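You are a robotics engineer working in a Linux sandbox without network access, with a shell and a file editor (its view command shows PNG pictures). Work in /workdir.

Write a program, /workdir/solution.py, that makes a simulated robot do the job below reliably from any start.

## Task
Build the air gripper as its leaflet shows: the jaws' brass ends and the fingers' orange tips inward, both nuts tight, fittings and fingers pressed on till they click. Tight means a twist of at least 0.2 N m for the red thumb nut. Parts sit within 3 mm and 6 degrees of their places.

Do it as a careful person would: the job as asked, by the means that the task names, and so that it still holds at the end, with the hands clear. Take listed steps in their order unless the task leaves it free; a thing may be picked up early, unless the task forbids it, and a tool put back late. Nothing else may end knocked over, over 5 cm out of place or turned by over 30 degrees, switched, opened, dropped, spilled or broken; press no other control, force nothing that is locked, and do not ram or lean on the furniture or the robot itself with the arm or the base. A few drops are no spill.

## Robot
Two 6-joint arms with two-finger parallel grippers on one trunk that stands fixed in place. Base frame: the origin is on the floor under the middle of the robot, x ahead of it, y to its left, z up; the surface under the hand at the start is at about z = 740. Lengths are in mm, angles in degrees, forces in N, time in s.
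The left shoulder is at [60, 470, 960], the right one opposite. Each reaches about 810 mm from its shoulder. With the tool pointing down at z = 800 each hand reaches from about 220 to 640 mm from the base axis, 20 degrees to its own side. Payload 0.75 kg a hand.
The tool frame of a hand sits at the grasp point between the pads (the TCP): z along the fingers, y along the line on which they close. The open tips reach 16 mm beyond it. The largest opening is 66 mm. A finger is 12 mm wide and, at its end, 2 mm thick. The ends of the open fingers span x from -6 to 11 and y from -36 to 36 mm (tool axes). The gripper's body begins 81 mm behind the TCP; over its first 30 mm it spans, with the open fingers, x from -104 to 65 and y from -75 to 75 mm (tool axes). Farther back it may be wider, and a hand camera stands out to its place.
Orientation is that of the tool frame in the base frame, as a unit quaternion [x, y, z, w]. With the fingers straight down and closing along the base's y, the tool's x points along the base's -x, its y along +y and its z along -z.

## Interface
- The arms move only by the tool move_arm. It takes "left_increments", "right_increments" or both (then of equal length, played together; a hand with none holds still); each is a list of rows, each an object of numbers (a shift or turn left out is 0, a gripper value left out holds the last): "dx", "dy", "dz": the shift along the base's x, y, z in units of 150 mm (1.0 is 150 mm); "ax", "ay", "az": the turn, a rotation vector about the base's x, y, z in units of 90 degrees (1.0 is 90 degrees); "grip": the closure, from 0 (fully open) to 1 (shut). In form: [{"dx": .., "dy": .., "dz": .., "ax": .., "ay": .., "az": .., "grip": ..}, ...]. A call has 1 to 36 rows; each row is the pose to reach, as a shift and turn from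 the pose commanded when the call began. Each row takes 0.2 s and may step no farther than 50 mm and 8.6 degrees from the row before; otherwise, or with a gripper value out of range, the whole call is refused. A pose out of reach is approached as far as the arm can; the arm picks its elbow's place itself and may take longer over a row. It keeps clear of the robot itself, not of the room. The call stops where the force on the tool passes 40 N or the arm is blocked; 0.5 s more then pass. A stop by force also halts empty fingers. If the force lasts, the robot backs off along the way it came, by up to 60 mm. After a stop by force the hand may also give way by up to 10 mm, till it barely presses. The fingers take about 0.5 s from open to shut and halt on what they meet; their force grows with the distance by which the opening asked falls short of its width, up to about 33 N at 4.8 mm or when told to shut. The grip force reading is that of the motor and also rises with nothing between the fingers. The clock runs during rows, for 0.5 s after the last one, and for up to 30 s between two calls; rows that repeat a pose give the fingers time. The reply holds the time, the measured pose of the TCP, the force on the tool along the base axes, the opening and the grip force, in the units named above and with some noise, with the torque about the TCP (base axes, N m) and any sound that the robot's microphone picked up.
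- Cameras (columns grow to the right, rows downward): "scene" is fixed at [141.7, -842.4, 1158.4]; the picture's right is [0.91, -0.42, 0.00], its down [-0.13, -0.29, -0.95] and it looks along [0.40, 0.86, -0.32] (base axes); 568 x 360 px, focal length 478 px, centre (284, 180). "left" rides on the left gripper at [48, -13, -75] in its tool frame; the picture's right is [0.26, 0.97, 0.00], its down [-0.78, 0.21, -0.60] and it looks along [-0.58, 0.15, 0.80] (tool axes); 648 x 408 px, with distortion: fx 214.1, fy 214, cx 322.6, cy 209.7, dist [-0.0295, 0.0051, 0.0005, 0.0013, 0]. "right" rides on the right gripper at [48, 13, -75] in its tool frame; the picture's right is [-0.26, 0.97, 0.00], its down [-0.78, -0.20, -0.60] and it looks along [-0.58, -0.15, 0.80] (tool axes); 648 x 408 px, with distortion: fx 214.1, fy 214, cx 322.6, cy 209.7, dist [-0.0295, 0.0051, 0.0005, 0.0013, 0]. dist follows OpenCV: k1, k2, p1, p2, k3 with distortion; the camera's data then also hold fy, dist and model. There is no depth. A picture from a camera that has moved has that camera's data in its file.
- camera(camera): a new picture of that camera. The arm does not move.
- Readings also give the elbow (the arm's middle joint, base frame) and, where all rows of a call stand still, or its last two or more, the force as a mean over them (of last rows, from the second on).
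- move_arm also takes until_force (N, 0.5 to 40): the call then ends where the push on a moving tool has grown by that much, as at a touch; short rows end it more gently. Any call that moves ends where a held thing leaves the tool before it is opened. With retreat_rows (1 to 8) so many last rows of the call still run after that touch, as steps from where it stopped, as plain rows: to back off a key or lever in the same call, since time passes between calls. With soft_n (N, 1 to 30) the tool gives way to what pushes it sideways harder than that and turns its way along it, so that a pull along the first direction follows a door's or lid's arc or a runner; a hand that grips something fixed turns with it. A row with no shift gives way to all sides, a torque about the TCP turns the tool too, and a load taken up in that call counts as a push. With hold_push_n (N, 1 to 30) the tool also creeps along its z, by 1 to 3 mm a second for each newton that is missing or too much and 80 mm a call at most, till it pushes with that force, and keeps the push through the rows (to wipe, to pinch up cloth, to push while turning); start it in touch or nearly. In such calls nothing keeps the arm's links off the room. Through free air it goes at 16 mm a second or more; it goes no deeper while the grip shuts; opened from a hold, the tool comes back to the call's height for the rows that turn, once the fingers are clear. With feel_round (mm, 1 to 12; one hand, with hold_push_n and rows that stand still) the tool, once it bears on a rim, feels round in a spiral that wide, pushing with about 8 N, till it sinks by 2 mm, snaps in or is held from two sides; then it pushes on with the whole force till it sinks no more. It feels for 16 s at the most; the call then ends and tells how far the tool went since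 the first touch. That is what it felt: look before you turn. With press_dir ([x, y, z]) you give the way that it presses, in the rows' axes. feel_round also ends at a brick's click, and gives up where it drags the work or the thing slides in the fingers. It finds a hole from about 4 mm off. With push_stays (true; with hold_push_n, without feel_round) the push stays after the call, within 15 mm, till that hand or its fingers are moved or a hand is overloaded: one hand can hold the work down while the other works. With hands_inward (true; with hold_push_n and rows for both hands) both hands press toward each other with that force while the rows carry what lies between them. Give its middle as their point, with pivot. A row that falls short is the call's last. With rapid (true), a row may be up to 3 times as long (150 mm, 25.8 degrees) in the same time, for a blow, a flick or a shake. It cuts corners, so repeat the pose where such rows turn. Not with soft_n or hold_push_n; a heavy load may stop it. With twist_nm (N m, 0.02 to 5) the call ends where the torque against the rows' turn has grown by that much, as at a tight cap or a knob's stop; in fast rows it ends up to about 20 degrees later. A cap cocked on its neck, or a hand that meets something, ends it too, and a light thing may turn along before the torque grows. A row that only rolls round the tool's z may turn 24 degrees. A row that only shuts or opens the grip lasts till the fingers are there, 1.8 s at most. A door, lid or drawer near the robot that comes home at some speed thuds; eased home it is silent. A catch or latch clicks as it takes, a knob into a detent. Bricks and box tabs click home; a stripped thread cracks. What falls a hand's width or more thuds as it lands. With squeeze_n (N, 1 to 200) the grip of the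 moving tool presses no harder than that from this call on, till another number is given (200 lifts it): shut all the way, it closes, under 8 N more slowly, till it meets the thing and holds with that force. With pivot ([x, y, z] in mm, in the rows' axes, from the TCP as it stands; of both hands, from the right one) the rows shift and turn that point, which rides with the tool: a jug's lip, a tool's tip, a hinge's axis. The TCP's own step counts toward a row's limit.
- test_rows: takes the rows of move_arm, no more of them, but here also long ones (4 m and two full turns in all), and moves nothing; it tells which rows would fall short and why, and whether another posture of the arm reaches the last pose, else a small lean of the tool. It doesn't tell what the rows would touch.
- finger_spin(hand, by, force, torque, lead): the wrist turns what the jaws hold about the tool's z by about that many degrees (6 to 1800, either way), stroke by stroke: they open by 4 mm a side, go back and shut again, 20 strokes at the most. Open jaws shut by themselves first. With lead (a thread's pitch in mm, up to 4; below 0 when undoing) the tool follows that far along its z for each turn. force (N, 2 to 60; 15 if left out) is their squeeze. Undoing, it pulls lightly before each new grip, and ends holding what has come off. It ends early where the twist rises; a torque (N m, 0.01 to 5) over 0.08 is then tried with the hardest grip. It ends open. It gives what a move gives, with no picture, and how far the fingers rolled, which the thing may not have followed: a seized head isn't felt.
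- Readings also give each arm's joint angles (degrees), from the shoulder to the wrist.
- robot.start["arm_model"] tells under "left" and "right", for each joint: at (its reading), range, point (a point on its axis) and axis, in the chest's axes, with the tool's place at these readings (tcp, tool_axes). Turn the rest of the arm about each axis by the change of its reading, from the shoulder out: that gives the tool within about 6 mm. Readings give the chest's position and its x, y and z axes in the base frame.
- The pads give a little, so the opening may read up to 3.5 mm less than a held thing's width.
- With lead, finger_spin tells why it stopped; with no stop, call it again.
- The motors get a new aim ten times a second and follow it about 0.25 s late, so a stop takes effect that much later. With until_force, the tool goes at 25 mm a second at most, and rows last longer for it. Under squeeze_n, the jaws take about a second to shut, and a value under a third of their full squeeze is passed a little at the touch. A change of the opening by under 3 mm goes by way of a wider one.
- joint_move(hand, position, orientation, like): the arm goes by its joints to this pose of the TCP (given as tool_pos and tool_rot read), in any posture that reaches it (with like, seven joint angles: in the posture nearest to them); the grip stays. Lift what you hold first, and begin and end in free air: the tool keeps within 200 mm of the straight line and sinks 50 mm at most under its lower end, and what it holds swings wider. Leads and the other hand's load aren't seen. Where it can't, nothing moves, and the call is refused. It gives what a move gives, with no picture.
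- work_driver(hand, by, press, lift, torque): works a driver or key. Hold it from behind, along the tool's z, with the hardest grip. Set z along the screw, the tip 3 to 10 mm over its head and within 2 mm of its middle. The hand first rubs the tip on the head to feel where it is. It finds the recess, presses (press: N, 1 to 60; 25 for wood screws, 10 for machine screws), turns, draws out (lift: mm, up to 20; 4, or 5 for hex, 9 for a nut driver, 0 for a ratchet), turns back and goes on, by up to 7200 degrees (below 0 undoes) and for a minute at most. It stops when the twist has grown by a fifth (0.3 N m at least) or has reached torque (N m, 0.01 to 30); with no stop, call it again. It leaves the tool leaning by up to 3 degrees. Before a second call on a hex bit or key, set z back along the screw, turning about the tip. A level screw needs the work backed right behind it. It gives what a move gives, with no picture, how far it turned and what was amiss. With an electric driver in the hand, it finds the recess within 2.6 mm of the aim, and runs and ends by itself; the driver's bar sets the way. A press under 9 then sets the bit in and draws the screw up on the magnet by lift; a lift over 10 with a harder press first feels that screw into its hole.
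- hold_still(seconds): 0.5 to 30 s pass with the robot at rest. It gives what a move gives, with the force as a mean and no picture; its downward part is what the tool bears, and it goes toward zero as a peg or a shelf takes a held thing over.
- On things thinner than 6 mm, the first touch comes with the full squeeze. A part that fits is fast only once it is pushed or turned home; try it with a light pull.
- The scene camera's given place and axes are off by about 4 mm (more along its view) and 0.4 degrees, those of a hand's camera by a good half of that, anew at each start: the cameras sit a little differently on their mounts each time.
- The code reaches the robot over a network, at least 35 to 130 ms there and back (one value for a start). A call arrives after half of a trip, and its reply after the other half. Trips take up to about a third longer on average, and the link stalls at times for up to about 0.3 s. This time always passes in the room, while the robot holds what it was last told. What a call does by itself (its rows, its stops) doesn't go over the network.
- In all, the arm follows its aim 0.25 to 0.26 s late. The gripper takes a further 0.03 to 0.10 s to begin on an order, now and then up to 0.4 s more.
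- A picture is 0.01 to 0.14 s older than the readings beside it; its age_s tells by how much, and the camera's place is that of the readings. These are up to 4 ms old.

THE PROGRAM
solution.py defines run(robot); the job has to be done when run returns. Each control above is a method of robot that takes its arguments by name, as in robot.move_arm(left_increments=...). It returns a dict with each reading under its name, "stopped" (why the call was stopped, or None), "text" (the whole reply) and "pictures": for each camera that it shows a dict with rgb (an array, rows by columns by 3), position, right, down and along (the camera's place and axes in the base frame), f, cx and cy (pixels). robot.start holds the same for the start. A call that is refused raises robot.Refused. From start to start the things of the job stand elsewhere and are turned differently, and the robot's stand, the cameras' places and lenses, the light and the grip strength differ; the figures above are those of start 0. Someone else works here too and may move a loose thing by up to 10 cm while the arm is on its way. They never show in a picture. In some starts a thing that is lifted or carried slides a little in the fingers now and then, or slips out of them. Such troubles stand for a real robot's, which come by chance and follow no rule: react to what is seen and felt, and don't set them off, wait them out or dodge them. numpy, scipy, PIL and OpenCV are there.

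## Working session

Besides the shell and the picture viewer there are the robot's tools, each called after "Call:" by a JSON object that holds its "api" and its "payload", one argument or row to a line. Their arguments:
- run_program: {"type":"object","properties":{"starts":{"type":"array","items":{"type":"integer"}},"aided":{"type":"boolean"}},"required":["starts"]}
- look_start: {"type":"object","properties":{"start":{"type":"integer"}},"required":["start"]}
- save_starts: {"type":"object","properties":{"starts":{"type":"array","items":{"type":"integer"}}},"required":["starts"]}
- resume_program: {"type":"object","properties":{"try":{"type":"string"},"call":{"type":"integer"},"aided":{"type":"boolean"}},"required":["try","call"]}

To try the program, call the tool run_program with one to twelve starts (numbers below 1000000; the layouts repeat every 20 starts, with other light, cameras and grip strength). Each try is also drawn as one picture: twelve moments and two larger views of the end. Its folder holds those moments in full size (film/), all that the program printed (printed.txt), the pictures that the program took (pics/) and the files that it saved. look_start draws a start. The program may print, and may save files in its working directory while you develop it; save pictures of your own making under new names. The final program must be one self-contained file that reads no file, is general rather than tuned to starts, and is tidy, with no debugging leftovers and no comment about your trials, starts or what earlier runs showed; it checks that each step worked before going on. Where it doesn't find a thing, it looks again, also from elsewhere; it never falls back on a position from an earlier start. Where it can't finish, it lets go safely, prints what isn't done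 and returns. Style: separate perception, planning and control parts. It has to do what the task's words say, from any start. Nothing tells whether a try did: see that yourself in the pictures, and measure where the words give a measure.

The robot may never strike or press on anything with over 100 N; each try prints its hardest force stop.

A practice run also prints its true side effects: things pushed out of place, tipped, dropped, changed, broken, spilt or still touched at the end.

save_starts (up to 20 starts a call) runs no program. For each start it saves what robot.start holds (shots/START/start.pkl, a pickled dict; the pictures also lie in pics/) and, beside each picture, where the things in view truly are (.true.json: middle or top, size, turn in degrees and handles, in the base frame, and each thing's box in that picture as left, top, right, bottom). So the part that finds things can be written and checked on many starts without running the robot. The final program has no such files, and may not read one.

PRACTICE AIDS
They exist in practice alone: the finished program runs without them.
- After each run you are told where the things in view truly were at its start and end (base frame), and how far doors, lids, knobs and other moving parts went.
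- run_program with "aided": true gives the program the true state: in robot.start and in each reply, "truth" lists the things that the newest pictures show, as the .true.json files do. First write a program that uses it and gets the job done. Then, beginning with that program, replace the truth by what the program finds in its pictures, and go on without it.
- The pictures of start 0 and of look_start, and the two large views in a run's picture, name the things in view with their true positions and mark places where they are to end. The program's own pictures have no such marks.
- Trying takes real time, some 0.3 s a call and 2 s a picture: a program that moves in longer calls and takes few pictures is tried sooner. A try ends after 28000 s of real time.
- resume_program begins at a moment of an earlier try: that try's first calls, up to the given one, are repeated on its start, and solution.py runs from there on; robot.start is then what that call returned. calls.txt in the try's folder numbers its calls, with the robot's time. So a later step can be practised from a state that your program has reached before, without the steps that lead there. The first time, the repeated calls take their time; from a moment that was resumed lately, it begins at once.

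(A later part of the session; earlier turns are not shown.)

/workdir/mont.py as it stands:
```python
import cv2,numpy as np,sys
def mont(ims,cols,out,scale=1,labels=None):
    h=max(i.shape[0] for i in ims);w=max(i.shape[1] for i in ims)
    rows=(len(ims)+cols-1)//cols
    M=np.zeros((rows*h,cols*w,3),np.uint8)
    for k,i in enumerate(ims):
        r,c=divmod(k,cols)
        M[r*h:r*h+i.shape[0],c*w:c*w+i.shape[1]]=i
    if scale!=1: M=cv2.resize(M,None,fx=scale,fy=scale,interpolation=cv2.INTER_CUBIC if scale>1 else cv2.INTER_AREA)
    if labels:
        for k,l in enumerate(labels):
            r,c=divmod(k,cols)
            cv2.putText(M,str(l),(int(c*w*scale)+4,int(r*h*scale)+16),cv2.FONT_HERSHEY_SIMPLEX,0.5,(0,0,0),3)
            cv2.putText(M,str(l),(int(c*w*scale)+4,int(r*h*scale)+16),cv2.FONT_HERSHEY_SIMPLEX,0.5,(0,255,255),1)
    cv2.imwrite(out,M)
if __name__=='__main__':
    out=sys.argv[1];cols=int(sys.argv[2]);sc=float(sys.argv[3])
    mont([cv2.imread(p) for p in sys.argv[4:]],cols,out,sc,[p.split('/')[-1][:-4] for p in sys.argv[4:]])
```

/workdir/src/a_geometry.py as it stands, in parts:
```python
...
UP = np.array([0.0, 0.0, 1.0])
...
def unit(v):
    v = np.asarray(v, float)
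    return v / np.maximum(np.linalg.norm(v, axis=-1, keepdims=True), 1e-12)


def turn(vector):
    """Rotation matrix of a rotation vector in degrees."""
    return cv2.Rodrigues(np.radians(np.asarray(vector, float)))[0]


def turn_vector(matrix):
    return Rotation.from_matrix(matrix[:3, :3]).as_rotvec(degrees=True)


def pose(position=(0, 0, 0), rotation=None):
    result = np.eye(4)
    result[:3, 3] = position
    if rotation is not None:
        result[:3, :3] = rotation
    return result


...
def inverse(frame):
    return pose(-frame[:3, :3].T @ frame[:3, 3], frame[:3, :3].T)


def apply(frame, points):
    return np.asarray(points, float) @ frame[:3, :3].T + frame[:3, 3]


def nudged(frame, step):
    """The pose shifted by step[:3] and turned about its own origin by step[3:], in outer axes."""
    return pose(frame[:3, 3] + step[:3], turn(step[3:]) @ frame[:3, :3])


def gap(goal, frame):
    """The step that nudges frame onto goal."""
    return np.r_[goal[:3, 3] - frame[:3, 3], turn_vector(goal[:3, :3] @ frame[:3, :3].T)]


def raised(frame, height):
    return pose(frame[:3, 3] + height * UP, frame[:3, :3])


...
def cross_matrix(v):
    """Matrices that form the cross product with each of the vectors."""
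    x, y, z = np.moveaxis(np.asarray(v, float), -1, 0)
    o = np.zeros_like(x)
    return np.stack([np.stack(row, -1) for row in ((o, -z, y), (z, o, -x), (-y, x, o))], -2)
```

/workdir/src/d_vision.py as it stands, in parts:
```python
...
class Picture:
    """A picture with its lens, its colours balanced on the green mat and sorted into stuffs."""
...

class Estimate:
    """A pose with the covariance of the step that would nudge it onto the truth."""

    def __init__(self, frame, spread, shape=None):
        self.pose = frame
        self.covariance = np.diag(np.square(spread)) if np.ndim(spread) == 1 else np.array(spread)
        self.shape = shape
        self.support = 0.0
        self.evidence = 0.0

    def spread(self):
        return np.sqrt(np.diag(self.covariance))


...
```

View /workdir/v/a.png

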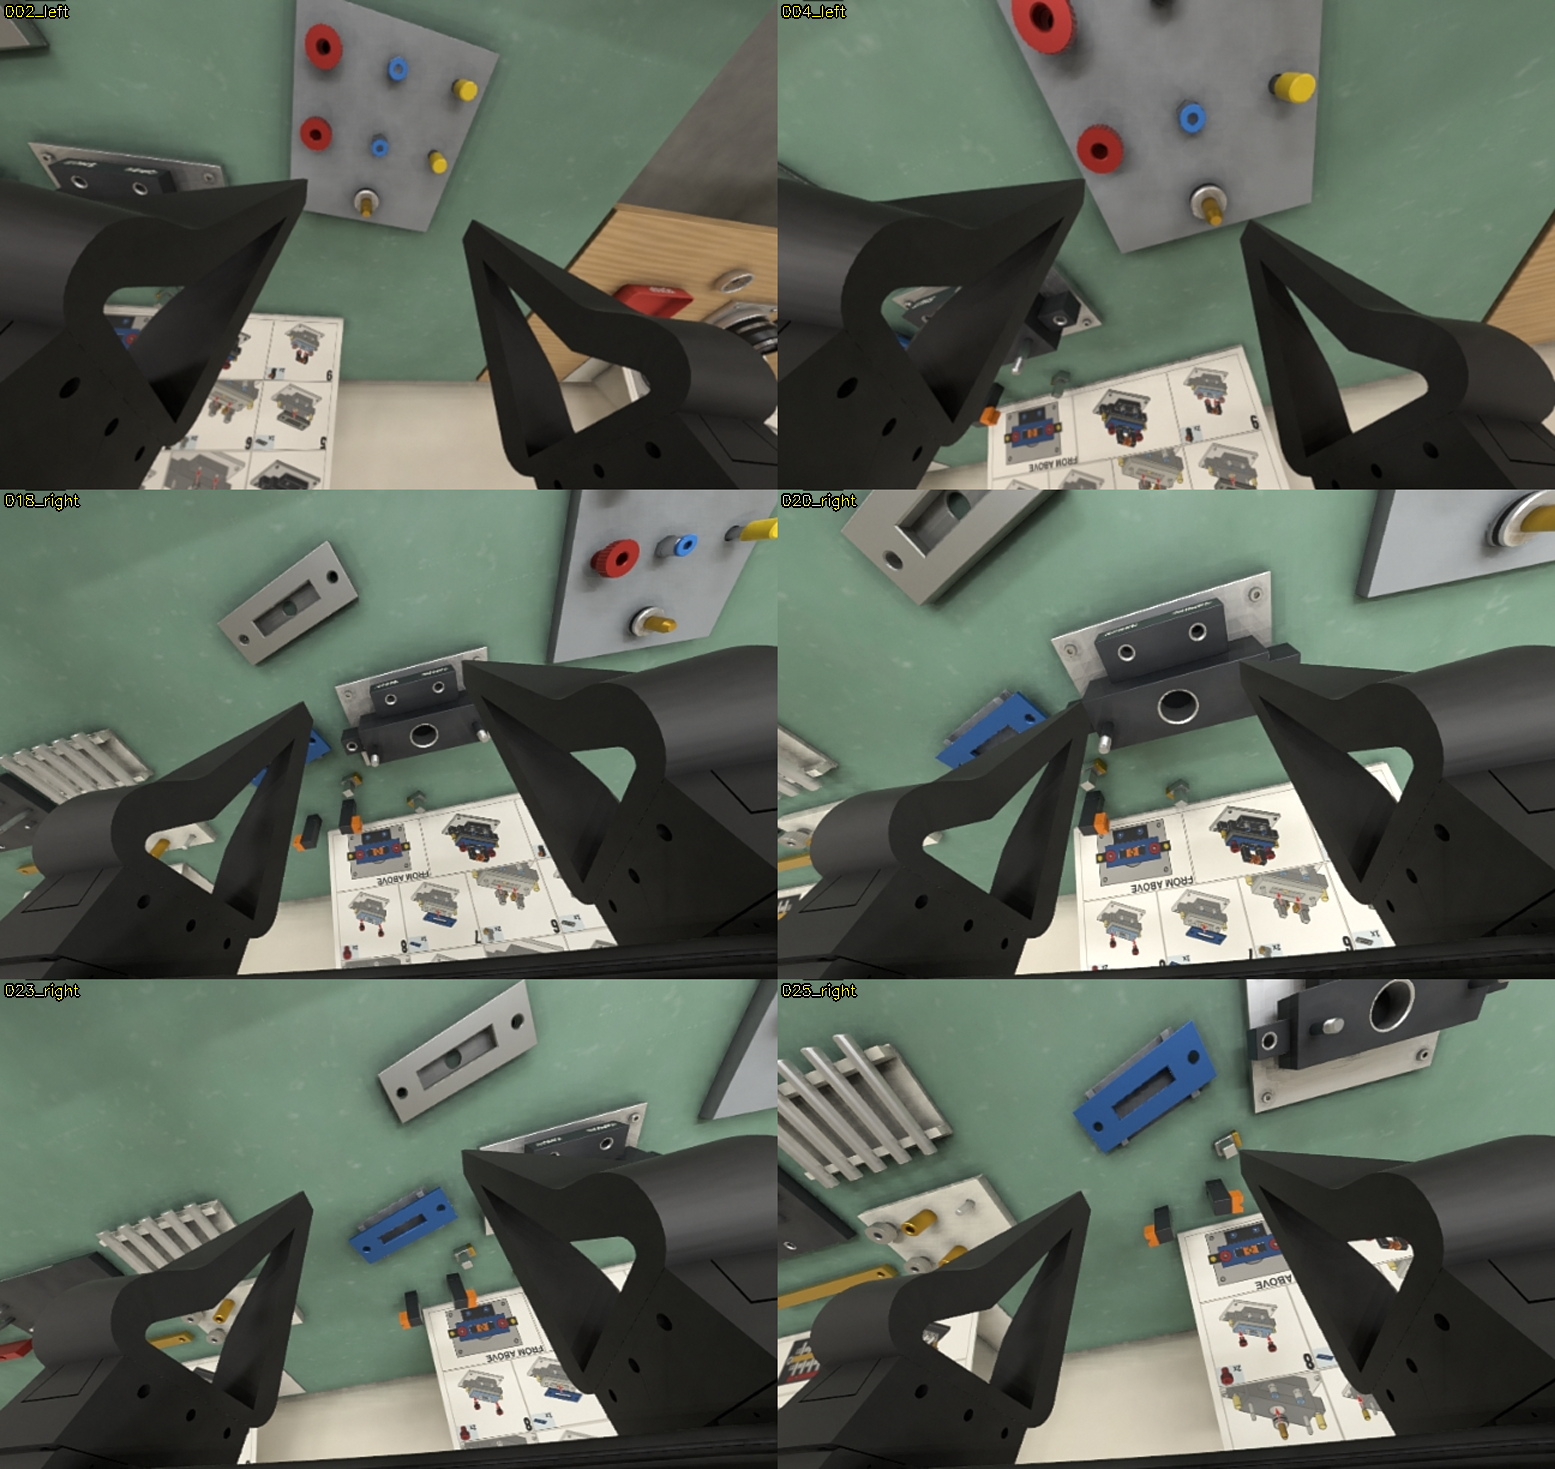

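```bash
cd /workdir && cat > st1.py <<'E'
from dev import *
L=pickle.load(open('runs/003_start0/log.pkl','rb'))
prev=None
for l in L:
    if l[0]!='move' or l[1]!='right': continue
    r=l[4]
    if prev is not None and np.linalg.norm(l[2])<21:
        print(l[2],l[3],'->',np.array(r['right_tool_pos'])-prev['right_tool_pos'],np.array(r['right_joint angles'])-prev['right_joint angles'],r['right_ft_force'])
    prev=r
print(prev['text'])
c=[l for l in L if l[0]=='cam'][5]; print({k:v for k,v in c[3].items() if k!='rgb'})
E
python3 st1.py
```

```text
[ 1.2  9.8 -7.7] [ -0.25  -0.02 -90.33] -> [ 2.   7.7 -5.9] [ 1.3  1.7  0.  -1.9 -1.3  1.  92.4] [-9.7, -3.0, 1.0]
[0.6 1.3 4.3] [ 0.28 -0.77 89.7 ] -> [0.6 3.5 4.3] [  0.    0.1   0.   -1.    1.1   1.3 -90.1] [-10.4, -2.6, 1.4]
[1. 0. 0.] [0. 0. 0.] -> [0.9 0.9 0.2] [ 0.   0.3  0.  -0.6  0.   0.3  0. ] [-11.3, -9.3, 0.5]
[1. 0. 0.] [0. 0. 0.] -> [1.2 0.8 0.6] [ 0.   0.2  0.  -0.5  0.   0.3  0. ] [-7.8, -7.1, 1.0]
[1. 0. 0.] [0. 0. 0.] -> [ 0.4  0.3 -0.5] [ 0.   0.2  0.  -0.2 -0.1  0.   0. ] [-10.5, -9.2, -1.0]
[1. 0. 0.] [0. 0. 0.] -> [ 1.   0.2 -0.5] [-0.1  0.2  0.  -0.3  0.   0.1  0. ] [-10.8, -8.6, -0.3]
[1. 0. 0.] [0. 0. 0.] -> [1.2 0.  0.4] [ 0.   0.2  0.  -0.4  0.   0.2 -0.1] [-10.7, -8.5, -0.7]
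[-1.  0.  0.] [0. 0. 0.] -> [ 0.1 -0.1  0. ] [0. 0. 0. 0. 0. 0. 0.] [-5.0, -3.9, 0.5]
[-1.  0.  0.] [0. 0. 0.] -> [0. 0. 0.] [0. 0. 0. 0. 0. 0. 0.] [-1.3, -0.8, 1.8]
[-1.  0.  0.] [0. 0. 0.] -> [-0.1 -0.1 -0.2] [0. 0. 0. 0. 0. 0. 0.] [1.7, 1.3, 0.9]
[-1.  0.  0.] [0. 0. 0.] -> [-1.  -0.8 -2.2] [ 0.   0.   0.   0.4  0.  -0.2  0. ] [6.7, 4.9, 1.9]
[-1.  0.  0.] [0. 0. 0.] -> [-0.7 -0.4 -1. ] [ 0.   0.   0.   0.2  0.  -0.1  0. ] [6.9, 5.8, 0.5]
[-1.  0.  0.] [0. 0. 0.] -> [-1.3 -0.9 -2. ] [ 0.  -0.1  0.   0.5  0.  -0.2  0.1] [9.0, 7.0, -0.6]
[3. 0. 0.] [0. 0. 0.] -> [0.3 0.6 1. ] [ 0.   0.1  0.  -0.3  0.   0.1  0.1] [-7.9, -7.5, -1.3]
[-3.  0.  0.] [0. 0. 0.] -> [-0.1 -0.1  0. ] [ 0.  -0.1  0.   0.1  0.   0.  -0.1] [7.8, 5.8, -0.1]
[0. 1. 0.] [0. 0. 0.] -> [-0.2  0.2  0. ] [0.  0.  0.  0.  0.  0.  0.1] [2.4, 0.9, -0.8]
[0. 1. 0.] [0. 0. 0.] -> [-0.4  1.   0.2] [0.1 0.  0.  0.  0.  0.  0.1] [-4.0, -3.3, -1.6]
[0. 1. 0.] [0. 0. 0.] -> [-0.5  0.7  0.1] [ 0.1  0.   0.  -0.1  0.   0.   0. ] [-4.1, -3.1, -0.4]
[0. 1. 0.] [0. 0. 0.] -> [0.1 1.3 0.8] [ 0.1  0.1  0.  -0.2  0.   0.1  0.1] [-8.2, -7.5, -1.3]
[0. 1. 0.] [0. 0. 0.] -> [-0.2  0.8  0.9] [ 0.1  0.   0.  -0.1  0.   0.1  0.1] [-9.5, -7.6, -0.7]
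[ 0. -1.  0.] [0. 0. 0.] -> [0.2 0.2 0.2] [ 0.   0.   0.  -0.1  0.   0.   0. ] [-5.9, -5.4, 0.4]
[ 0. -1.  0.] [0. 0. 0.] -> [0. 0. 0.] [0. 0. 0. 0. 0. 0. 0.] [2.8, 2.3, 1.7]
[ 0. -1.  0.] [0. 0. 0.] -> [-0.1  0.  -0.1] [0. 0. 0. 0. 0. 0. 0.] [2.9, 2.2, 1.5]
[ 0. -1.  0.] [0. 0. 0.] -> [-0.2 -0.3 -0.6] [ 0.   0.   0.   0.2  0.  -0.1  0. ] [6.7, 6.3, 0.9]
[ 0. -1.  0.] [0. 0. 0.] -> [-0.9 -1.1 -2.2] [ 0.   0.   0.   0.4  0.  -0.3  0. ] [8.1, 6.9, 0.2]
[ 0. -1.  0.] [0. 0. 0.] -> [ 0.1 -0.8 -0.4] [-0.1 -0.1  0.   0.1  0.   0.  -0.1] [7.5, 6.4, -0.2]
[0. 3. 0.] [0. 0. 0.] -> [-0.4 -0.5 -0.6] [0.  0.  0.  0.1 0.  0.  0. ] [-1.0, -0.6, -0.4]
[ 0. -3.  0.] [0. 0. 0.] -> [ 0.  -0.1  0.1] [0.  0.  0.  0.1 0.  0.  0. ] [7.3, 6.5, 0.0]
[0. 0. 1.] [0. 0. 0.] -> [ 0.2 -0.2  0. ] [0. 0. 0. 0. 0. 0. 0.] [3.8, 3.3, -2.4]
[0. 0. 1.] [0. 0. 0.] -> [ 0.  -0.2  0. ] [ 0.   0.   0.   0.   0.   0.  -0.1] [7.0, 5.5, -1.5]
[0. 0. 1.] [0. 0. 0.] -> [-0.1  0.   0.2] [0. 0. 0. 0. 0. 0. 0.] [6.3, 5.4, -2.5]
[0. 0. 1.] [0. 0. 0.] -> [-0.3 -0.3  0.1] [0.  0.  0.  0.  0.  0.1 0. ] [5.7, 5.3, -3.0]
[0. 0. 1.] [0. 0. 0.] -> [-0.5 -0.5  0. ] [ 0.  -0.1  0.   0.   0.   0.2  0. ] [2.5, 1.6, -3.1]
[ 0.  0. -1.] [0. 0. 0.] -> [0.1 0.  0.2] [0. 0. 0. 0. 0. 0. 0.] [4.6, 4.3, -2.4]
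[ 0.  0. -1.] [0. 0. 0.] -> [0.1 0.  0.2] [-0.1  0.   0.   0.   0.   0.1  0. ] [0.5, -1.0, -2.0]
[ 0.  0. -1.] [0. 0. 0.] -> [ 0.3 -0.1  0.3] [ 0.   0.   0.   0.   0.  -0.1  0. ] [2.7, 1.2, -1.5]
[ 0.  0. -1.] [0. 0. 0.] -> [0.6 0.7 0.1] [ 0.   0.   0.   0.   0.  -0.3  0. ] [7.3, 5.9, 0.1]
[ 0.  0. -1.] [0. 0. 0.] -> [ 0.2  0.1 -0.2] [ 0.   0.   0.   0.1  0.  -0.1  0. ] [8.3, 7.5, 0.3]
[ 0.  0. -1.] [0. 0. 0.] -> [ 0.  -0.1  0. ] [ 0.  -0.1  0.   0.   0.   0.   0. ] [6.5, 5.6, 0.2]
[0. 0. 3.] [0. 0. 0.] -> [ 0.  -0.1  0. ] [0. 0. 0. 0. 0. 0. 0.] [4.4, 3.6, -2.1]
[ 0.  0. -3.] [0. 0. 0.] -> [0. 0. 0.] [0. 0. 0. 0. 0. 0. 0.] [-0.5, -0.3, 0.5]
time: 116.1
left_tool_pos: [252.9, 329.8, 1033.6]
left_tool_rot: [-0.006, 1.0, -0.008, 0.011]
left_ft_force: [1.2, -0.6, 0.0]
left_torque: [-0.01, -0.02, 0.0]
left_grip_width: 65.9
left_grasp_force: 0.1
left_joint angles: [36.0, -23.6, 0.0, 118.5, 0.1, 83.7, 36.6]
left_elbow: [8.2, 510.9, 1257.2]
right_tool_pos: [486.8, -126.8, 851.3]
right_tool_rot: [-0.001, 0.999, -0.005, 0.04]
right_ft_force: [-0.5, -0.3, 0.5]
right_torque: [0.02, 0.01, 0.01]
right_grip_width: 66.0
right_grasp_force: 0.0
right_joint angles: [40.0, 43.4, 0.0, 63.3, -3.5, 70.2, 41.0]
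right_elbow: [252.5, -310.1, 1137.5]
right joints allow a turn about the tool's z of: [130.0, -210.0]
chest position: [-0.0, 0.1, 960.1]
chest axes: [[1.0, 0.0, 0.0], [0.0, 1.0, 0.0], [0.0, 0.0, 1.0]]
{'position': array([ 513.7, -229.4,  904.3]), 'right': array([-0.97,  0.25,  0.08]), 'down': array([0.23, 0.66, 0.71]), 'along': array([ 0.13,  0.71, -0.7 ]), 'f': 214.1, 'cx': 322.6, 'cy': 209.7, 'fy': 214.0, 'dist': array([-0.03,  0.01,  0.  ,  0.  ,  0.  ]), 'model': 'radial', 'age_s': 0.038}
```

```bash
cd /workdir && cat > src/a_geometry2.py <<'E'


def carry_over(lever):
    """How a step about one origin shows as a step about another, at the lever from it."""
    matrix = np.eye(6)
    matrix[:3, 3:] = -np.radians(cross_matrix(lever))
    return matrix


def both_turned(rotation):
    return np.kron(np.eye(2), rotation)


def about(point, vector):
    """The motion that turns things about a point."""
    rotation = turn(vector)
    return pose(point - rotation @ point, rotation)


def angle_about(axis, start, end):
    return float(np.degrees(np.arctan2(np.cross(start, end) @ axis, start @ end - (start @ axis) * (end @ axis))))


class Linkage:
    """The six joints of an arm in its elbow-up posture, worked out from the pose of the tool."""

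    def __init__(self, start, side):
        model = start["arm_model"][side]
        chest = pose(start["chest position"], np.transpose(start["chest axes"]))
        _, self.shoulder, _, elbow, _, wrist, _ = apply(chest, model["point"])
        self.upper_arm = np.linalg.norm(elbow - self.shoulder)
        self.forearm = np.linalg.norm(wrist - elbow)
        self.hand = np.linalg.norm(apply(chest, model["tcp"]) - wrist)

    def wrist(self, tool):
        return tool[:3, 3] - self.hand * tool[:3, 2]

    def slack(self, tool):
        """How much farther the arm could stretch."""
        return self.upper_arm + self.forearm - np.linalg.norm(self.wrist(tool) - self.shoulder)

    def joints(self, tool):
        """A point on each joint's axis and the axes, from the shoulder out."""
        wrist = self.wrist(tool)
        line = unit(wrist - self.shoulder)
        span = self.upper_arm + self.forearm - max(self.slack(tool), 1.0)
        hinge = unit(np.cross(UP, line))
        along = (span ** 2 + self.upper_arm ** 2 - self.forearm ** 2) / (2 * span)
        elbow = self.shoulder + along * line + np.sqrt(max(self.upper_arm ** 2 - along ** 2, 0)) * np.cross(line, hinge)
        forearm = unit(wrist - elbow)
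        points = np.array([self.shoulder, self.shoulder, elbow, wrist, wrist, wrist])
        return points, np.array([UP, hinge, hinge, forearm, unit(np.cross(forearm, tool[:3, 2])), tool[:3, 2]])

    def wrist_angles(self, tool):
        """Forearm roll, wrist pitch and wrist roll."""
        _, (_, _, hinge, forearm, pitch, roll) = self.joints(tool)
        return angle_about(forearm, hinge, pitch), angle_about(pitch, forearm, roll), angle_about(roll, pitch, tool[:3, 1])

    def slopes(self, tool):
        """The tool's step for one degree of each joint, as columns."""
        points, axes = self.joints(tool)
        return np.c_[np.radians(np.cross(axes, tool[:3, 3] - points)), axes].T

    def bent(self, tool, angles):
        """The tool's pose after each joint has turned on by its angle."""
        for point, axis, angle in reversed(list(zip(*self.joints(tool), angles))):
            tool = about(point, axis * angle) @ tool
        return tool
E
cat > ex1.py <<'E'
import pickle,time,os
def run(robot):
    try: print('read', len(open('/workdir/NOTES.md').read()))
    except Exception as e: print('noread',e)
    print(os.getcwd(),os.listdir('.'))
    out=[]
    st={'r':robot.start}
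    def read(h): return pose(st['r'][h+'_tool_pos'],Rotation.from_quat(st['r'][h+'_tool_rot']).as_matrix())
    aim={h:read(h) for h in ('left','right')}
    def go(h,*targets,tag='',step=40,hold=0):
        rows=[];cur=aim[h]
        for T in targets:
            g=gap(T,cur);n=max(1,int(np.ceil(max(np.linalg.norm(g[:3])/step,np.linalg.norm(g[3:])/8))))
            for k in range(1,n+1):
                s=gap(nudged(cur,g*k/n),aim[h]);rows.append(dict(zip(('dx','dy','dz','ax','ay','az'),map(float,s/[150,150,150,90,90,90]))))
            cur=T
        rows+=rows[-1:]*hold
        t=time.time();st['r']=robot.move_arm(**{h+'_increments':rows});aim[h]=cur
        out.append((h,tag,cur,read(h),st['r'],time.time()-t))
    D=np.diag([-1,1,-1.])
    go('left',pose((250,330,1000),D));go('right',pose((330,-200,1020),D))
    for h,p,yaw,lean in (('right',(477,-120,880),37,0),('right',(520,-80,880),40,12),('right',(350,-130,830),0,0),('left',(450,120,860),-40,0)):
        K=Linkage(robot.start,h);T=pose(p,turn((0,0,yaw))@turn((0,-lean,0))@D)
        go(h,T,tag='arrive')
        for s in (1,-1,1,1): go(h,K.bent(T,s*np.array([1.5,-2,2,3,3,4])),T,tag=f'from{s}')
        go(h,T,tag='still',hold=2)
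        d=np.linalg.solve(K.slopes(T),[0,0,-1,0,0,0]);sg=np.where(d>=0,1,-1)
        lead=K.bent(T,-sg*np.array([.8,2,2,2.5,2.5,3]))
        go(h,lead,T,tag='lead');go(h,lead,T,tag='lead');go(h,lead,T,tag='leadslow',step=4)
        go(h,raised(T,-10),tag='down',step=4);go(h,raised(T,-20),tag='down',step=4)
        go(h,raised(T,20),T,tag='updown',step=10);go(h,raised(T,-20),tag='down',step=4)
        seq=[]
        for k,a in enumerate(np.linspace(1,0.08,12)):
            B=K.bent(T,(-1)**k*a*np.array([.4,1,1,1.2,1.2,1.5]));seq+=[B,B]
        go(h,*seq,T,tag='dither');go(h,*seq,T,tag='dither')
        go(h,raised(T,50),tag='up')
        if p[0]==350: go(h,pose((300,-350,950),D))
    pickle.dump(out,open('log.pkl','wb'))
E
cat src/a_geometry.py src/a_geometry2.py ex1.py > solution.py
```

```text
(no output)
```

Call:
{"api": "run_program", "payload": {
  "starts": [0,1]
}}

```text
start 0: the program ran to its end; ended at 127 s after 67 calls; force stops 0; side effects: none; picture: runs/005_start0/film.png
truly, at the start (base frame, mm): gripper piston middle [534.0, 123.0, 773.0], turned 113.0 degrees; jaw guide middle [401.0, -202.0, 748.0], turned -78.0 degrees; blue cover plate middle [494.0, -328.0, 754.0], turned -81.0 degrees; sliding jaw middle [615.0, -205.0, 755.0], turned 96.0 degrees; yellow sensor middle [402.0, 127.0, 766.0], turned 113.0 degrees; sliding jaw middle [562.0, -351.0, 755.0], turned -63.0 degrees; yellow sensor middle [458.0, 150.0, 766.0], turned 113.0 degrees; gripper finger middle [637.0, -275.0, 766.0], turned -85.0 degrees; air fitting middle [424.0, 76.0, 761.0], turned 113.0 degrees; red thumb nut middle [445.0, 26.0, 769.0], turned 113.0 degrees; gripper finger middle [650.0, -369.0, 766.0], turned 85.0 degrees; air fitting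 middle [479.0, 100.0, 761.0], turned 113.0 degrees; red thumb nut middle [500.0, 49.0, 769.0], turned 113.0 degrees; kit board middle [479.0, 100.0, 752.0], turned -67.0 degrees; plate rest middle [494.0, -328.0, 746.0], turned -81.0 degrees
truly, at the end (base frame, mm): gripper piston middle [534.0, 123.0, 773.0], turned 113.0 degrees; jaw guide middle [401.0, -202.0, 748.0], turned -78.0 degrees; blue cover plate middle [494.0, -328.0, 754.0], turned -81.0 degrees; sliding jaw middle [615.0, -205.0, 755.0], turned 96.0 degrees; yellow sensor middle [402.0, 127.0, 766.0], turned 113.0 degrees; sliding jaw middle [562.0, -351.0, 755.0], turned -63.0 degrees; yellow sensor middle [458.0, 150.0, 766.0], turned 113.0 degrees; gripper finger middle [637.0, -275.0, 766.0], turned -85.0 degrees; air fitting middle [424.0, 76.0, 761.0], turned 113.0 degrees; red thumb nut middle [445.0, 26.0, 769.0], turned 113.0 degrees; gripper finger middle [650.0, -369.0, 766.0], turned 85.0 degrees; air fitting middle [479.0, 100.0, 761.0], turned 113.0 degrees; red thumb nut middle [500.0, 49.0, 769.0], turned 113.0 degrees; kit board middle [479.0, 100.0, 752.0], turned -67.0 degrees; plate rest middle [494.0, -328.0, 746.0], turned -81.0 degrees; steel shaft middle [480.0, -531.0, 760.0], turned -90.0 degrees
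read 2514
/workdir/runs/005_start0 ['.link', 'solution.py', 'printed.txt', 'pics']

start 1: the program ran to its end; ended at 127 s after 67 calls; force stops 0; side effects: none; picture: runs/005_start1/film.png
truly, at the start (base frame, mm): gripper piston middle [487.0, 112.0, 773.0], turned 88.0 degrees; jaw guide middle [395.0, -315.0, 748.0], turned -56.0 degrees; blue cover plate middle [535.0, -372.0, 754.0], turned -84.0 degrees; sliding jaw middle [624.0, -133.0, 755.0], turned 93.0 degrees; yellow sensor middle [369.0, 171.0, 766.0], turned 88.0 degrees; sliding jaw middle [604.0, -301.0, 755.0], turned -66.0 degrees; yellow sensor middle [429.0, 169.0, 766.0], turned 88.0 degrees; gripper finger middle [677.0, -223.0, 766.0], turned -88.0 degrees; air fitting middle [367.0, 116.0, 761.0], turned 88.0 degrees; red thumb nut middle [366.0, 61.0, 769.0], turned 88.0 degrees; gripper finger middle [743.0, -336.0, 766.0], turned 94.0 degrees; air fitting middle [427.0, 114.0, 761.0], turned 88.0 degrees; red thumb nut middle [425.0, 59.0, 769.0], turned 88.0 degrees; kit board middle [427.0, 114.0, 752.0], turned -92.0 degrees; plate rest middle [535.0, -372.0, 746.0], turned -84.0 degrees
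truly, at the end (base frame, mm): gripper piston middle [487.0, 112.0, 773.0], turned 88.0 degrees; jaw guide middle [395.0, -315.0, 748.0], turned -56.0 degrees; blue cover plate middle [535.0, -372.0, 754.0], turned -84.0 degrees; sliding jaw middle [624.0, -133.0, 755.0], turned 93.0 degrees; yellow sensor middle [369.0, 171.0, 766.0], turned 88.0 degrees; sliding jaw middle [604.0, -301.0, 755.0], turned -66.0 degrees; yellow sensor middle [429.0, 169.0, 766.0], turned 88.0 degrees; gripper finger middle [677.0, -223.0, 766.0], turned -88.0 degrees; air fitting middle [367.0, 116.0, 761.0], turned 88.0 degrees; red thumb nut middle [366.0, 61.0, 769.0], turned 88.0 degrees; gripper finger middle [743.0, -336.0, 766.0], turned 94.0 degrees; air fitting middle [427.0, 114.0, 761.0], turned 88.0 degrees; red thumb nut middle [425.0, 59.0, 769.0], turned 88.0 degrees; kit board middle [427.0, 114.0, 752.0], turned -92.0 degrees; plate rest middle [535.0, -372.0, 746.0], turned -84.0 degrees; steel shaft middle [480.0, -531.0, 760.0], turned -90.0 degrees
read 2514
/workdir/runs/005_start1 ['.link', 'solution.py', 'printed.txt', 'pics']
```

```bash
cd /workdir && cat > st2.py <<'E'
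from dev import *
st=pickle.load(open('shots/0/start.pkl','rb'))
for s in (0,1):
  L=pickle.load(open(f'runs/005_start{s}/log.pkl','rb'))
  for i,(h,tag,aim,rd,r,t) in enumerate(L):
    if not tag or (s==1 and i>18): continue
    K=Linkage(st,h);g=gap(rd,aim)
    print(h[0],f'{tag:9}',g.round(1),np.linalg.solve(K.slopes(aim),g).round(2),r[h+'_ft_force'],round(t,1), (np.round(K.wrist_angles(rd),1),r[h+'_joint angles'],round(K.slack(rd))) if tag=='arrive' else '')
E
python3 st2.py
```

```text
r arrive    [-4.8 -2.3 -1.4  0.1  0.8 -0.1] [-0.07 -0.79  1.73  0.58 -0.43 -0.12] [-9.9, -8.5, -1.4] 1.5 (array([ 0.6, 78.7,  2.9]), [40.0, 42.7, 0.0, 59.2, 0.5, 78.6, 2.9], 52)
r from1     [-6.5 -1.8 -3.3  0.2  1.3 -0.4] [-0.06 -0.64  1.83  0.97 -0.33  0.14] [-6.4, -5.8, 0.6] 0.9 
r from-1    [-0.2 -1.8 -8.2  0.1  0.8  0.3] [-0.34  0.53  0.62  0.58 -0.64 -0.76] [9.3, 6.6, -0.5] 1.3 
r from1     [-6.7 -3.  -7.9 -0.   1.6 -0.4] [-0.15 -0.33  2.14  0.99 -0.6   0.05] [-5.0, -3.4, -1.3] 1.0 
r from1     [-6.4 -2.7 -5.7  0.   1.7 -0.4] [-0.2  -0.27  1.61  1.14 -0.06 -0.03] [-5.6, -5.6, -0.3] 1.1 
r still     [-4.1 -2.5 -3.8  0.1  1.2 -0.2] [-0.23 -0.23  1.15  0.86 -0.03 -0.23] [-8.8, -8.3, -2.2] 0.9 
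r lead      [-1.8  0.7  3.   0.3  0.3 -0. ] [ 0.03 -0.31 -0.02  0.41  0.41 -0.03] [2.2, 2.2, 2.8] 1.6 
r lead      [-2.7 -0.1 -1.3  0.4  0.4  0.1] [-0.01 -0.44  1.06  0.52 -0.58 -0.2 ] [-1.5, 0.0, 1.7] 1.7 
r leadslow  [-1.   0.2  2.7  0.4  0.1 -0.2] [-0.07 -0.44  0.3   0.43 -0.02  0.01] [0.8, 1.9, 3.4] 3.9 
r down      [-1.3  0.   3.8  0.5  0.  -0.2] [-0.05 -0.7   0.55  0.39 -0.13  0.03] [0.7, 1.5, 2.7] 1.2 
r down      [-1.8 -0.6  3.2  0.4  0.1 -0.2] [-0.08 -0.77  0.81  0.44 -0.21 -0.02] [1.2, 1.7, 4.1] 1.4 
r updown    [-2.8 -1.7 -7.5 -0.2  0.9 -0.2] [-0.11  0.26  0.97  0.45 -0.42 -0.03] [9.0, 8.4, 0.9] 1.9 
r down      [-1.5 -0.2  2.4  0.5  0.  -0.3] [-0.06 -0.69  0.82  0.4  -0.4   0.12] [1.5, 2.1, 4.2] 2.2 
r dither    [-2.2 -1.8 -7.9  0.   1.  -0. ] [-0.24  0.31  0.96  0.67 -0.55 -0.34] [0.1, -0.9, -1.3] 6.7 
r dither    [-1.2 -1.8 -6.5  0.   1.  -0.2] [-0.3   0.44  0.46  0.67 -0.17 -0.26] [7.1, 4.4, 1.7] 5.7 
r up        [ -2.8  -2.7 -17.4  -0.7   2.1  -0. ] [-0.32  1.17  1.19  0.8  -0.34 -0.34] [-0.6, 0.4, -5.3] 1.9 
r arrive    [-2.6 -5.8 -3.6 -0.2  1.5 -0.4] [-0.54 -0.25  0.98  0.88  0.61 -0.3 ] [-11.3, -8.9, -0.4] 1.3 (array([ 0.8, 71.1,  0. ]), [39.8, 48.2, 0.0, 49.9, 0.8, 71.2, -0.1], 34)
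r from1     [-5.2 -2.5 -5.7 -0.1  1.6  0. ] [-0.2  -0.2   1.29  1.07  0.16 -0.37] [-8.7, -7.3, -0.2] 0.9 
r from-1    [ 0.  -2.1 -9.1 -0.1  1.   0.3] [-0.37  0.75  0.23  0.71 -0.19 -0.76] [4.2, 3.6, -0.9] 1.0 
r from1     [-5.8 -2.3 -9.8 -0.2  2.   0. ] [-0.2   0.3   1.09  1.24  0.3  -0.41] [-5.6, -4.6, -2.1] 1.1 
r from1     [-4.9 -1.7 -7.8  0.   1.7  0. ] [-0.21  0.18  0.98  1.23  0.17 -0.42] [-7.7, -5.4, -1.8] 1.3 
r still     [-3.9 -2.3 -7.6  0.1  1.6 -0.1] [-0.3   0.17  0.97  1.2   0.08 -0.4 ] [-8.0, -7.3, -0.9] 1.3 
r lead      [-2.8  1.3 -1.3  0.4  1.   0.4] [-0.07  0.19 -0.19  1.06  0.52 -0.65] [3.7, 4.0, 3.0] 1.5 
r lead      [-3.2  0.6 -3.9  0.3  1.1  0.8] [-0.12  0.17  0.33  1.16  0.13 -1.09] [6.9, 5.7, 1.0] 1.4 
r leadslow  [-2.7  1.2  1.7  0.6  0.5  0.7] [-0.06 -0.5   0.63  0.99 -0.17 -0.88] [3.0, 2.8, 3.4] 5.0 
r down      [-2.4  1.1  1.9  0.6  0.5  0.7] [-0.08 -0.46  0.52  1.01 -0.1  -0.93] [1.2, 0.8, 3.0] 1.6 
r down      [-2.8  0.3  1.9  0.7  0.4  0.6] [-0.1  -0.81  1.19  0.97 -0.54 -0.86] [1.7, 2.4, 2.4] 1.3 
r updown    [-2.8 -0.1 -5.8  0.1  1.   0.3] [-0.11  0.29  0.47  0.87 -0.03 -0.49] [7.7, 7.1, 1.7] 2.5 
r down      [-2.1  0.3  2.1  0.6  0.5  0.3] [-0.12 -0.52  0.59  0.87 -0.07 -0.59] [1.2, 1.2, 2.8] 2.2 
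r dither    [ -2.3  -2.7 -11.3  -0.1   1.2   0.4] [-0.34  0.37  1.33  0.9  -0.73 -0.84] [8.5, 6.9, 1.2] 7.5 
r dither    [-3.9 -1.8 -9.8 -0.1  1.5  0. ] [-0.18  0.34  1.09  0.91 -0.23 -0.32] [6.5, 5.5, 0.1] 6.8 
r up        [ -3.9  -1.8 -22.5  -0.8   2.3   0.1] [-0.19  1.19  1.76  0.93 -0.67 -0.3 ] [0.1, 0.6, -5.7] 1.9 
r arrive    [-2.1 -3.7 -6.5 -0.8  0.3  0.3] [ 0.01  0.47  0.64 -0.31 -0.28 -0.16] [7.4, 8.0, -3.8] 2.5 (array([-0.3, 56.4, 49.4]), [49.6, 29.2, 0.0, 95.2, -0.3, 56.5, 49.4], 156)
r from1     [-5.9 -5.1 -1.8 -0.3  0.5 -0.2] [ 0.09 -0.72  1.7   0.15 -0.42  0.24] [-4.0, -4.6, 0.3] 1.1 
r from-1    [-1.1 -4.2 -6.7 -0.3  0.1  0.2] [-0.18  0.26  1.06 -0.16 -0.99 -0.32] [6.3, 8.0, -3.4] 1.1 
r from1     [-6.3 -4.5 -0.3 -0.2  0.5  0. ] [ 0.15 -0.89  1.66  0.24 -0.3   0.02] [-5.0, -5.8, 0.5] 1.0 
r from1     [-4.1 -5.   0.8 -0.1  0.2  0.1] [-0.06 -0.97  1.55  0.12 -0.34 -0.24] [-3.8, -4.9, 1.8] 2.1 
r still     [-3.6 -4.7  0.9 -0.1  0.   0.1] [-0.01 -0.98  1.54 -0.09 -0.47 -0.07] [-4.7, -5.0, 2.1] 1.5 
r lead      [ 1.2 -2.6  4.5  0.2 -0.5  0.3] [-0.24 -0.91  0.6  -0.24 -0.16 -0.46] [1.6, 1.0, 2.9] 1.4 
r lead      [ 1.2 -2.7  4.6  0.2 -0.5  0.3] [-0.25 -0.94  0.62 -0.24 -0.15 -0.46] [1.9, 2.3, 3.2] 1.6 
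r leadslow  [ 1.2 -2.6  4.2  0.3 -0.6  0.2] [-0.24 -0.97  0.77 -0.25 -0.43 -0.33] [1.5, 0.2, 3.1] 4.7 
r down      [ 0.8 -1.9  4.7  0.3 -0.6  0.2] [-0.14 -0.99  0.7  -0.26 -0.35 -0.22] [2.3, 1.1, 3.5] 2.0 
r down      [ 0.9 -1.2  5.   0.3 -0.6  0.1] [-0.09 -0.94  0.56 -0.26 -0.25 -0.05] [1.1, 1.2, 3.4] 1.5 
r updown    [-0.2 -1.7  5.   0.3 -0.6  0.1] [-0.03 -1.09  0.8  -0.25 -0.34 -0.  ] [1.9, 1.6, 3.5] 2.1 
r down      [-0.1 -1.6  4.4  0.3 -0.6  0.2] [-0.03 -1.02  0.84 -0.26 -0.45 -0.1 ] [0.3, 0.6, 2.1] 1.7 
r dither    [-2.8 -2.5 -2.7 -0.2  0.1  0.1] [ 0.09 -0.17  0.92 -0.07 -0.5   0.02] [4.0, 6.0, -0.9] 6.5 
r dither    [-3.7 -4.3 -3.5 -0.5  0.3  0. ] [ 0.02 -0.22  1.19 -0.04 -0.4   0.04] [-0.1, -0.3, -1.2] 7.3 
r up        [ -4.4  -5.8 -10.9  -1.1   0.8  -0.1] [ 0.01  0.48  1.51 -0.15 -0.6   0.19] [0.0, -0.8, -5.1] 2.1 
l arrive    [-3.6  4.8  0.4 -0.3  0.7  0.4] [ 0.41 -1.05  1.84 -0.78 -0.48  0.27] [-9.3, 7.9, -0.5] 3.6 (array([-0.8, 71.7, -1.6]), [41.5, 39.0, 0.0, 69.6, 0.7, 71.9, 1.7], 77)
l from1     [-3.8  5.5 -0.5  0.1  1.2  0. ] [ 0.45 -0.66  1.31 -0.78  0.28  0.68] [-8.7, 7.7, 0.6] 2.1 
l from-1    [-2.4  0.1 -6.4 -0.5  1.3  0.4] [ 0.3   0.5   0.36 -1.3  -0.25  0.32] [8.2, -6.8, -1.4] 1.5 
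l from1     [-4.3  6.7 -5.2  0.4  1.7 -0.1] [ 0.56 -0.16  1.33 -0.9   0.33  0.96] [-5.0, 4.9, -1.4] 1.3 
l from1     [-4.1  5.8 -5.1  0.4  1.3  0.1] [ 0.41 -0.21  1.41 -0.65  0.03  0.49] [-5.1, 4.4, -0.2] 1.4 
l still     [-3.8  4.6 -4.1  0.1  1.3  0.1] [ 0.4  -0.2   1.2  -0.83  0.05  0.53] [-5.8, 5.0, 0.5] 1.6 
l lead      [ 0.4  2.5  0.6 -0.5  0.6 -0.2] [ 0.52 -0.29  0.41 -0.8  -0.06  1.01] [3.9, -3.0, 2.1] 1.3 
l lead      [ 2.1  3.2  3.4 -0.4  0.4  0.2] [ 0.61 -0.33 -0.08 -0.54  0.45  0.54] [0.7, 0.0, 2.0] 2.0 
l leadslow  [ 0.9  2.   3.5 -0.5  0.3 -0.1] [ 0.45 -0.46  0.15 -0.6   0.21  0.76] [2.4, -2.2, 3.2] 5.1 
l down      [ 0.7  1.7  5.2 -0.6  0.2 -0.1] [ 0.43 -0.7   0.24 -0.68  0.2   0.79] [1.1, -1.8, 3.6] 1.6 
l down      [ 0.8  1.   5.2 -0.6  0.2 -0.1] [ 0.38 -0.61  0.07 -0.68  0.28  0.76] [2.3, -1.4, 3.2] 2.3 
l updown    [ 0.   1.8 -1.6 -0.2  0.8 -0.1] [ 0.41  0.2  -0.05 -0.72  0.31  0.76] [6.9, -6.1, 2.2] 2.0 
l down      [ 0.6  1.4  4.1 -0.5  0.2 -0.1] [ 0.36 -0.57  0.24 -0.57  0.12  0.69] [2.3, -2.1, 2.6] 2.3 
l dither    [-3.   2.7 -6.  -0.1  1.4  0.1] [ 0.38  0.26  0.72 -1.05 -0.03  0.58] [-2.0, 1.1, -1.0] 6.9 
l dither    [-3.2  1.1 -4.8 -0.3  1.3  0. ] [ 0.26  0.26  0.48 -1.12  0.06  0.59] [-0.9, 0.3, -1.3] 7.3 
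l up        [ -4.8   2.2 -16.3   0.6   2.3  -0.1] [ 0.25  1.26  0.92 -1.13 -0.04  0.58] [0.8, -0.5, -5.3] 1.3 
r arrive    [-3.7 -1.4  0.5  0.5  0.9 -0.2] [-0.23 -0.67  1.14  1.02 -0.12 -0.26] [-10.3, -8.7, -1.8] 1.5 (array([ 1. , 78.9,  2.7]), [39.8, 42.9, 0.0, 58.5, 1.1, 79.0, 2.7], 51)
r from1     [-5.7 -3.3 -1.5  0.2  1.6 -0.4] [-0.32 -0.57  1.35  1.21  0.36 -0.16] [-8.0, -7.8, -0.8] 1.0 
r from-1    [-0.4 -3.3 -8.1  0.   1.3  0.2] [-0.56  0.67  0.33  0.9  -0.   -0.93] [5.3, 4.3, -2.2] 1.3 
r from1     [-6.5 -2.1 -2.5  0.3  1.6 -0.2] [-0.19 -0.61  1.62  1.27 -0.02 -0.26] [-6.7, -5.3, -0.3] 1.3 
r from1     [-6.  -1.7 -0.1  0.3  1.4 -0.3] [-0.14 -0.63  1.18  1.12  0.37 -0.07] [-8.7, -7.7, -1.1] 1.3 
r still     [-4.6 -1.9  0.6  0.2  1.3 -0.4] [-0.19 -0.48  0.77  0.97  0.57  0.01] [-9.2, -7.0, 0.4] 1.7 
r lead      [-0.3 -3.2  1.   0.4  0.6 -0.3] [-0.49 -0.44  0.62  0.71  0.04 -0.36] [3.2, 2.8, 2.3] 1.3 
r lead      [-0.1 -2.7  2.4  0.7  0.5 -0.4] [-0.52 -0.65  0.74  0.85 -0.17 -0.29] [-3.9, -3.5, 1.2] 1.3 
r leadslow  [ 0.2 -2.6  2.9  0.8  0.6 -0.2] [-0.58 -0.54  0.44  1.    0.09 -0.61] [3.2, 1.8, 2.9] 4.4 
r down      [-0.1 -2.5  4.4  0.9  0.5 -0.2] [-0.58 -0.81  0.64  1.07  0.01 -0.64] [1.1, 0.9, 4.2] 1.5 
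r down      [ 0.3 -2.   4.6  0.9  0.5 -0.3] [-0.56 -0.68  0.36  1.08  0.15 -0.55] [1.9, 1.1, 3.1] 1.2 
r updown    [-0.4 -2.5 -3.   0.3  1.2 -0.2] [-0.55  0.29  0.05  1.04  0.37 -0.58] [7.0, 7.0, 0.3] 1.9 
r down      [ 0.5 -1.8  5.6  0.9  0.5 -0.2] [-0.56 -0.67  0.15  1.07  0.36 -0.65] [1.7, 2.2, 3.0] 1.7 
r dither    [-2.  -1.8 -6.1  0.2  1.3  0.1] [-0.36  0.38  0.49  0.97 -0.01 -0.63] [6.4, 5.8, -1.2] 5.1 
r dither    [-2.7 -1.8 -5.   0.1  1.4 -0. ] [-0.33  0.28  0.46  1.01  0.23 -0.5 ] [2.9, 3.7, 0.8] 6.0 
r up        [ -2.5  -1.4 -16.1  -0.4   2.3   0.1] [-0.37  1.45  0.45  1.16  0.11 -0.51] [1.4, 0.9, -4.2] 1.9 
r arrive    [-2.  -5.4 -0.9  0.2  1.7 -0.2] [-0.7  -0.31  0.58  1.39  0.89 -0.74] [-10.3, -9.6, -0.4] 1.3 (array([ 1.3, 71.4, -0.4]), [39.6, 48.2, 0.0, 49.6, 1.3, 71.4, -0.4], 34)
```

```bash
cd /workdir && cat > st3.py <<'E'
from dev import *
st=pickle.load(open('shots/0/start.pkl','rb'))
for s in (0,1):
  L=pickle.load(open(f'runs/005_start{s}/log.pkl','rb'))
  Q=[];Tq=[];grp=[];g0=-1
  for i,(h,tag,aim,rd,r,t) in enumerate(L):
    if not tag: continue
    if tag=='arrive': g0+=1
    K=Linkage(st,h);J=K.slopes(aim);dq=np.linalg.solve(J,gap(rd,aim))
    Jm=J.copy();Jm[:3]*=180/np.pi/1000
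    tau=Jm.T@np.r_[r[h+'_ft_force'],r[h+'_torque']]
    Q.append(dq);Tq.append(tau);grp.append(g0)
    if s==0 and g0==0: print(f'{tag:9}',dq,tau)
  Q=np.array(Q);Tq=np.array(Tq);grp=np.array(grp)
  for g in range(4):
    q=Q[grp==g]-Q[grp==g].mean(0);t=Tq[grp==g]-Tq[grp==g].mean(0)
    print(s,g,'k Nm/deg',(q*t).sum(0)/(q*q).sum(0),'corr',(q*t).sum(0)/np.sqrt((q*q).sum(0)*(t*t).sum(0)),'range tau',np.ptp(t,axis=0))
c=pickle.load(open('shots/0/start.pkl','rb'))['pictures']['right'];print(c['right'].tolist(),c['position'].tolist(),c['dist'].tolist())
for s in range(6):
    d=pickle.load(open(f'shots/{s}/start.pkl','rb'));p=Picture(d['pictures']['right']);rd=pose(d['right_tool_pos'],Rotation.from_quat(d['right_tool_rot']).as_matrix());m=inverse(rd)@p.told_pose;print(m[:3,3],turn_vector(m),p.focal,p.centre,Linkage(d,'right').shoulder,Linkage(d,'right').upper_arm,Linkage(d,'right').forearm,Linkage(d,'right').hand)
E
python3 st3.py
```

```text
arrive    [-0.07 -0.79  1.73  0.58 -0.43 -0.12] [-0.12  1.67  3.62  0.03  2.47  0.04]
from1     [-0.06 -0.64  1.83  0.97 -0.33  0.14] [-0.17  0.51  2.19 -0.01  1.87 -0.01]
from-1    [-0.34  0.53  0.62  0.58 -0.64 -0.76] [-0.45 -0.86 -2.99 -0.24 -2.49 -0.05]
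from1     [-0.15 -0.33  2.14  0.99 -0.6   0.05] [0.31 1.38 2.12 0.23 1.4  0.02]
from1     [-0.2  -0.27  1.61  1.14 -0.06 -0.03] [-0.39  1.    2.32 -0.05  1.78  0.01]
still     [-0.23 -0.23  1.15  0.86 -0.03 -0.23] [-0.39  2.01  3.59 -0.07  2.25  0.01]
lead      [ 0.03 -0.31 -0.02  0.41  0.41 -0.03] [ 0.16 -1.54 -1.38  0.   -0.38 -0.01]
lead      [-0.01 -0.44  1.06  0.52 -0.58 -0.2 ] [ 0.55 -0.89 -0.26  0.1   0.17 -0.03]
leadslow  [-0.07 -0.44  0.3   0.43 -0.02  0.01] [ 0.5  -1.78 -1.26  0.12 -0.15  0.01]
down      [-0.05 -0.7   0.55  0.39 -0.13  0.03] [ 0.37 -1.39 -0.97  0.05 -0.08  0.01]
down      [-0.08 -0.77  0.81  0.44 -0.21 -0.02] [ 0.33 -2.23 -1.54  0.01 -0.2  -0.04]
updown    [-0.11  0.26  0.97  0.45 -0.42 -0.03] [ 0.36 -1.26 -3.21  0.04 -2.24 -0.01]
down      [-0.06 -0.69  0.82  0.4  -0.4   0.12] [ 0.35 -2.33 -1.7   0.07 -0.29  0.  ]
dither    [-0.24  0.31  0.96  0.67 -0.55 -0.34] [-0.43  0.58  0.35 -0.18 -0.07  0.02]
dither    [-0.3   0.44  0.46  0.67 -0.17 -0.26] [-0.67 -1.49 -2.53 -0.22 -1.56  0.02]
up        [-0.32  1.17  1.19  0.8  -0.34 -0.34] [ 0.41  2.67  1.41  0.07 -0.18 -0.03]
0 0 k Nm/deg [ 2.11  0.9   2.89 -0.03  0.68  0.04] corr [ 0.6   0.31  0.75 -0.06  0.13  0.36] range tau [1.22 5.   6.83 0.47 4.96 0.09]
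0 1 k Nm/deg [0.18 1.75 2.38 0.23 2.35 0.02] corr [0.11 0.5  0.48 0.4  0.53 0.17] range tau [0.79 5.46 6.48 0.36 4.96 0.11]
0 2 k Nm/deg [0.43 1.3  4.05 0.57 2.01 0.19] corr [0.26 0.62 0.87 0.7  0.34 0.74] range tau [0.78 3.85 6.   0.47 4.03 0.18]
0 3 k Nm/deg [ 0.36  1.    3.36  0.22 -0.25  0.06] corr [ 0.19  0.38  0.91  0.58 -0.04  0.39] range tau [0.59 4.46 6.66 0.29 4.73 0.1 ]
1 0 k Nm/deg [0.07 0.66 4.28 0.18 1.54 0.04] corr [0.04 0.3  0.84 0.22 0.2  0.44] range tau [0.99 4.21 6.15 0.39 4.32 0.09]
1 1 k Nm/deg [-0.25  0.74  1.9   0.05  3.37  0.07] corr [-0.15  0.23  0.25  0.07  0.76  0.68] range tau [0.98 3.97 7.39 0.37 6.75 0.08]
1 2 k Nm/deg [0.16 1.28 4.9  0.29 1.86 0.04] corr [0.07 0.69 0.91 0.56 0.51 0.44] range tau [0.94 3.59 5.36 0.43 3.65 0.12]
1 3 k Nm/deg [ 0.41  1.24  4.12 -0.06  2.21  0.03] corr [ 0.18  0.5   0.86 -0.11  0.43  0.3 ] range tau [1.18 4.58 5.48 0.36 4.5  0.16]
[0.2506, 0.968, -0.0149] [267.1, -148.4, 1140.7] [-0.0295, 0.0051, 0.0005, 0.0013, 0.0]
[ 47.69  12.89 -74.39] [-25.7  -33.42 100.69] [214.1 214. ] [322.1 209.2] [  60.  -469.9  960.1] 305.82009417302845 300.0873372869971 199.72693859367098
[ 47.57  12.64 -74.41] [-25.65 -33.32 100.76] [214.1 214. ] [322.1 209.2] [  60.  -469.9  960. ] 305.8811860837473 299.949829138141 199.72796499238652
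[ 47.84  12.65 -74.11] [-25.58 -33.33 100.76] [214.1 214. ] [322.1 209.2] [  60.29 -469.98  959.9 ] 305.84934808256435 300.03645512164024 199.73267134369362
[ 47.64  12.69 -74.48] [-25.61 -33.24 100.85] [214.1 214. ] [322.1 209.2] [  60.  -470.1  960.1] 305.8254894543618 300.00791656221344 199.8244229317327
[ 47.83  13.06 -74.49] [-25.61 -33.47 100.74] [214.1 214. ] [322.1 209.2] [  60.1 -470.   960. ] 305.8849947284111 300.02469898326706 199.78851318331596
[ 47.72  12.89 -74.22] [-25.71 -33.41 100.81] [214.1 214. ] [322.1 209.2] [  60.2 -470.   960. ] 305.8744186753772 300.0286819622417 199.8136381731737
```

```bash
cd /workdir && cat src/a_geometry2.py >> src/a_geometry.py && rm src/a_geometry2.py && mkdir -p old && cp -r src old/src0 && mv ba0.* bodies.* chk1.py dims2.py dims3.py fing0.py fing1.py kin1.py offs.pkl st1.py st2.py dims_body.pkl old/ && python3 - <<'E'
s=open('src/d_vision.py').read()
s=s[:s.index('class Estimate:')].rstrip()+'\n'
open('src/d_vision.py','w').write(s)
E
python3 - <<'E'
import cv2,glob
from mont import mont
f=sorted(glob.glob('runs/003_start0/pics/*_right.png'))
print([x[-13:-10] for x in f][:30])
ims=[cv2.imread(x) for x in f[9:21]]
mont(ims,4,'v/a.png',0.7,[x[-13:-10] for x in f[9:21]])
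E
```

```text
['000', '003', '005', '008', '010', '012', '015', '017', '020', '022', '024', '027', '029', '031', '034', '036', '038', '041', '043', '045', '048', '050', '053', '055', '058', '060', '083', '086', '088', '090']
```

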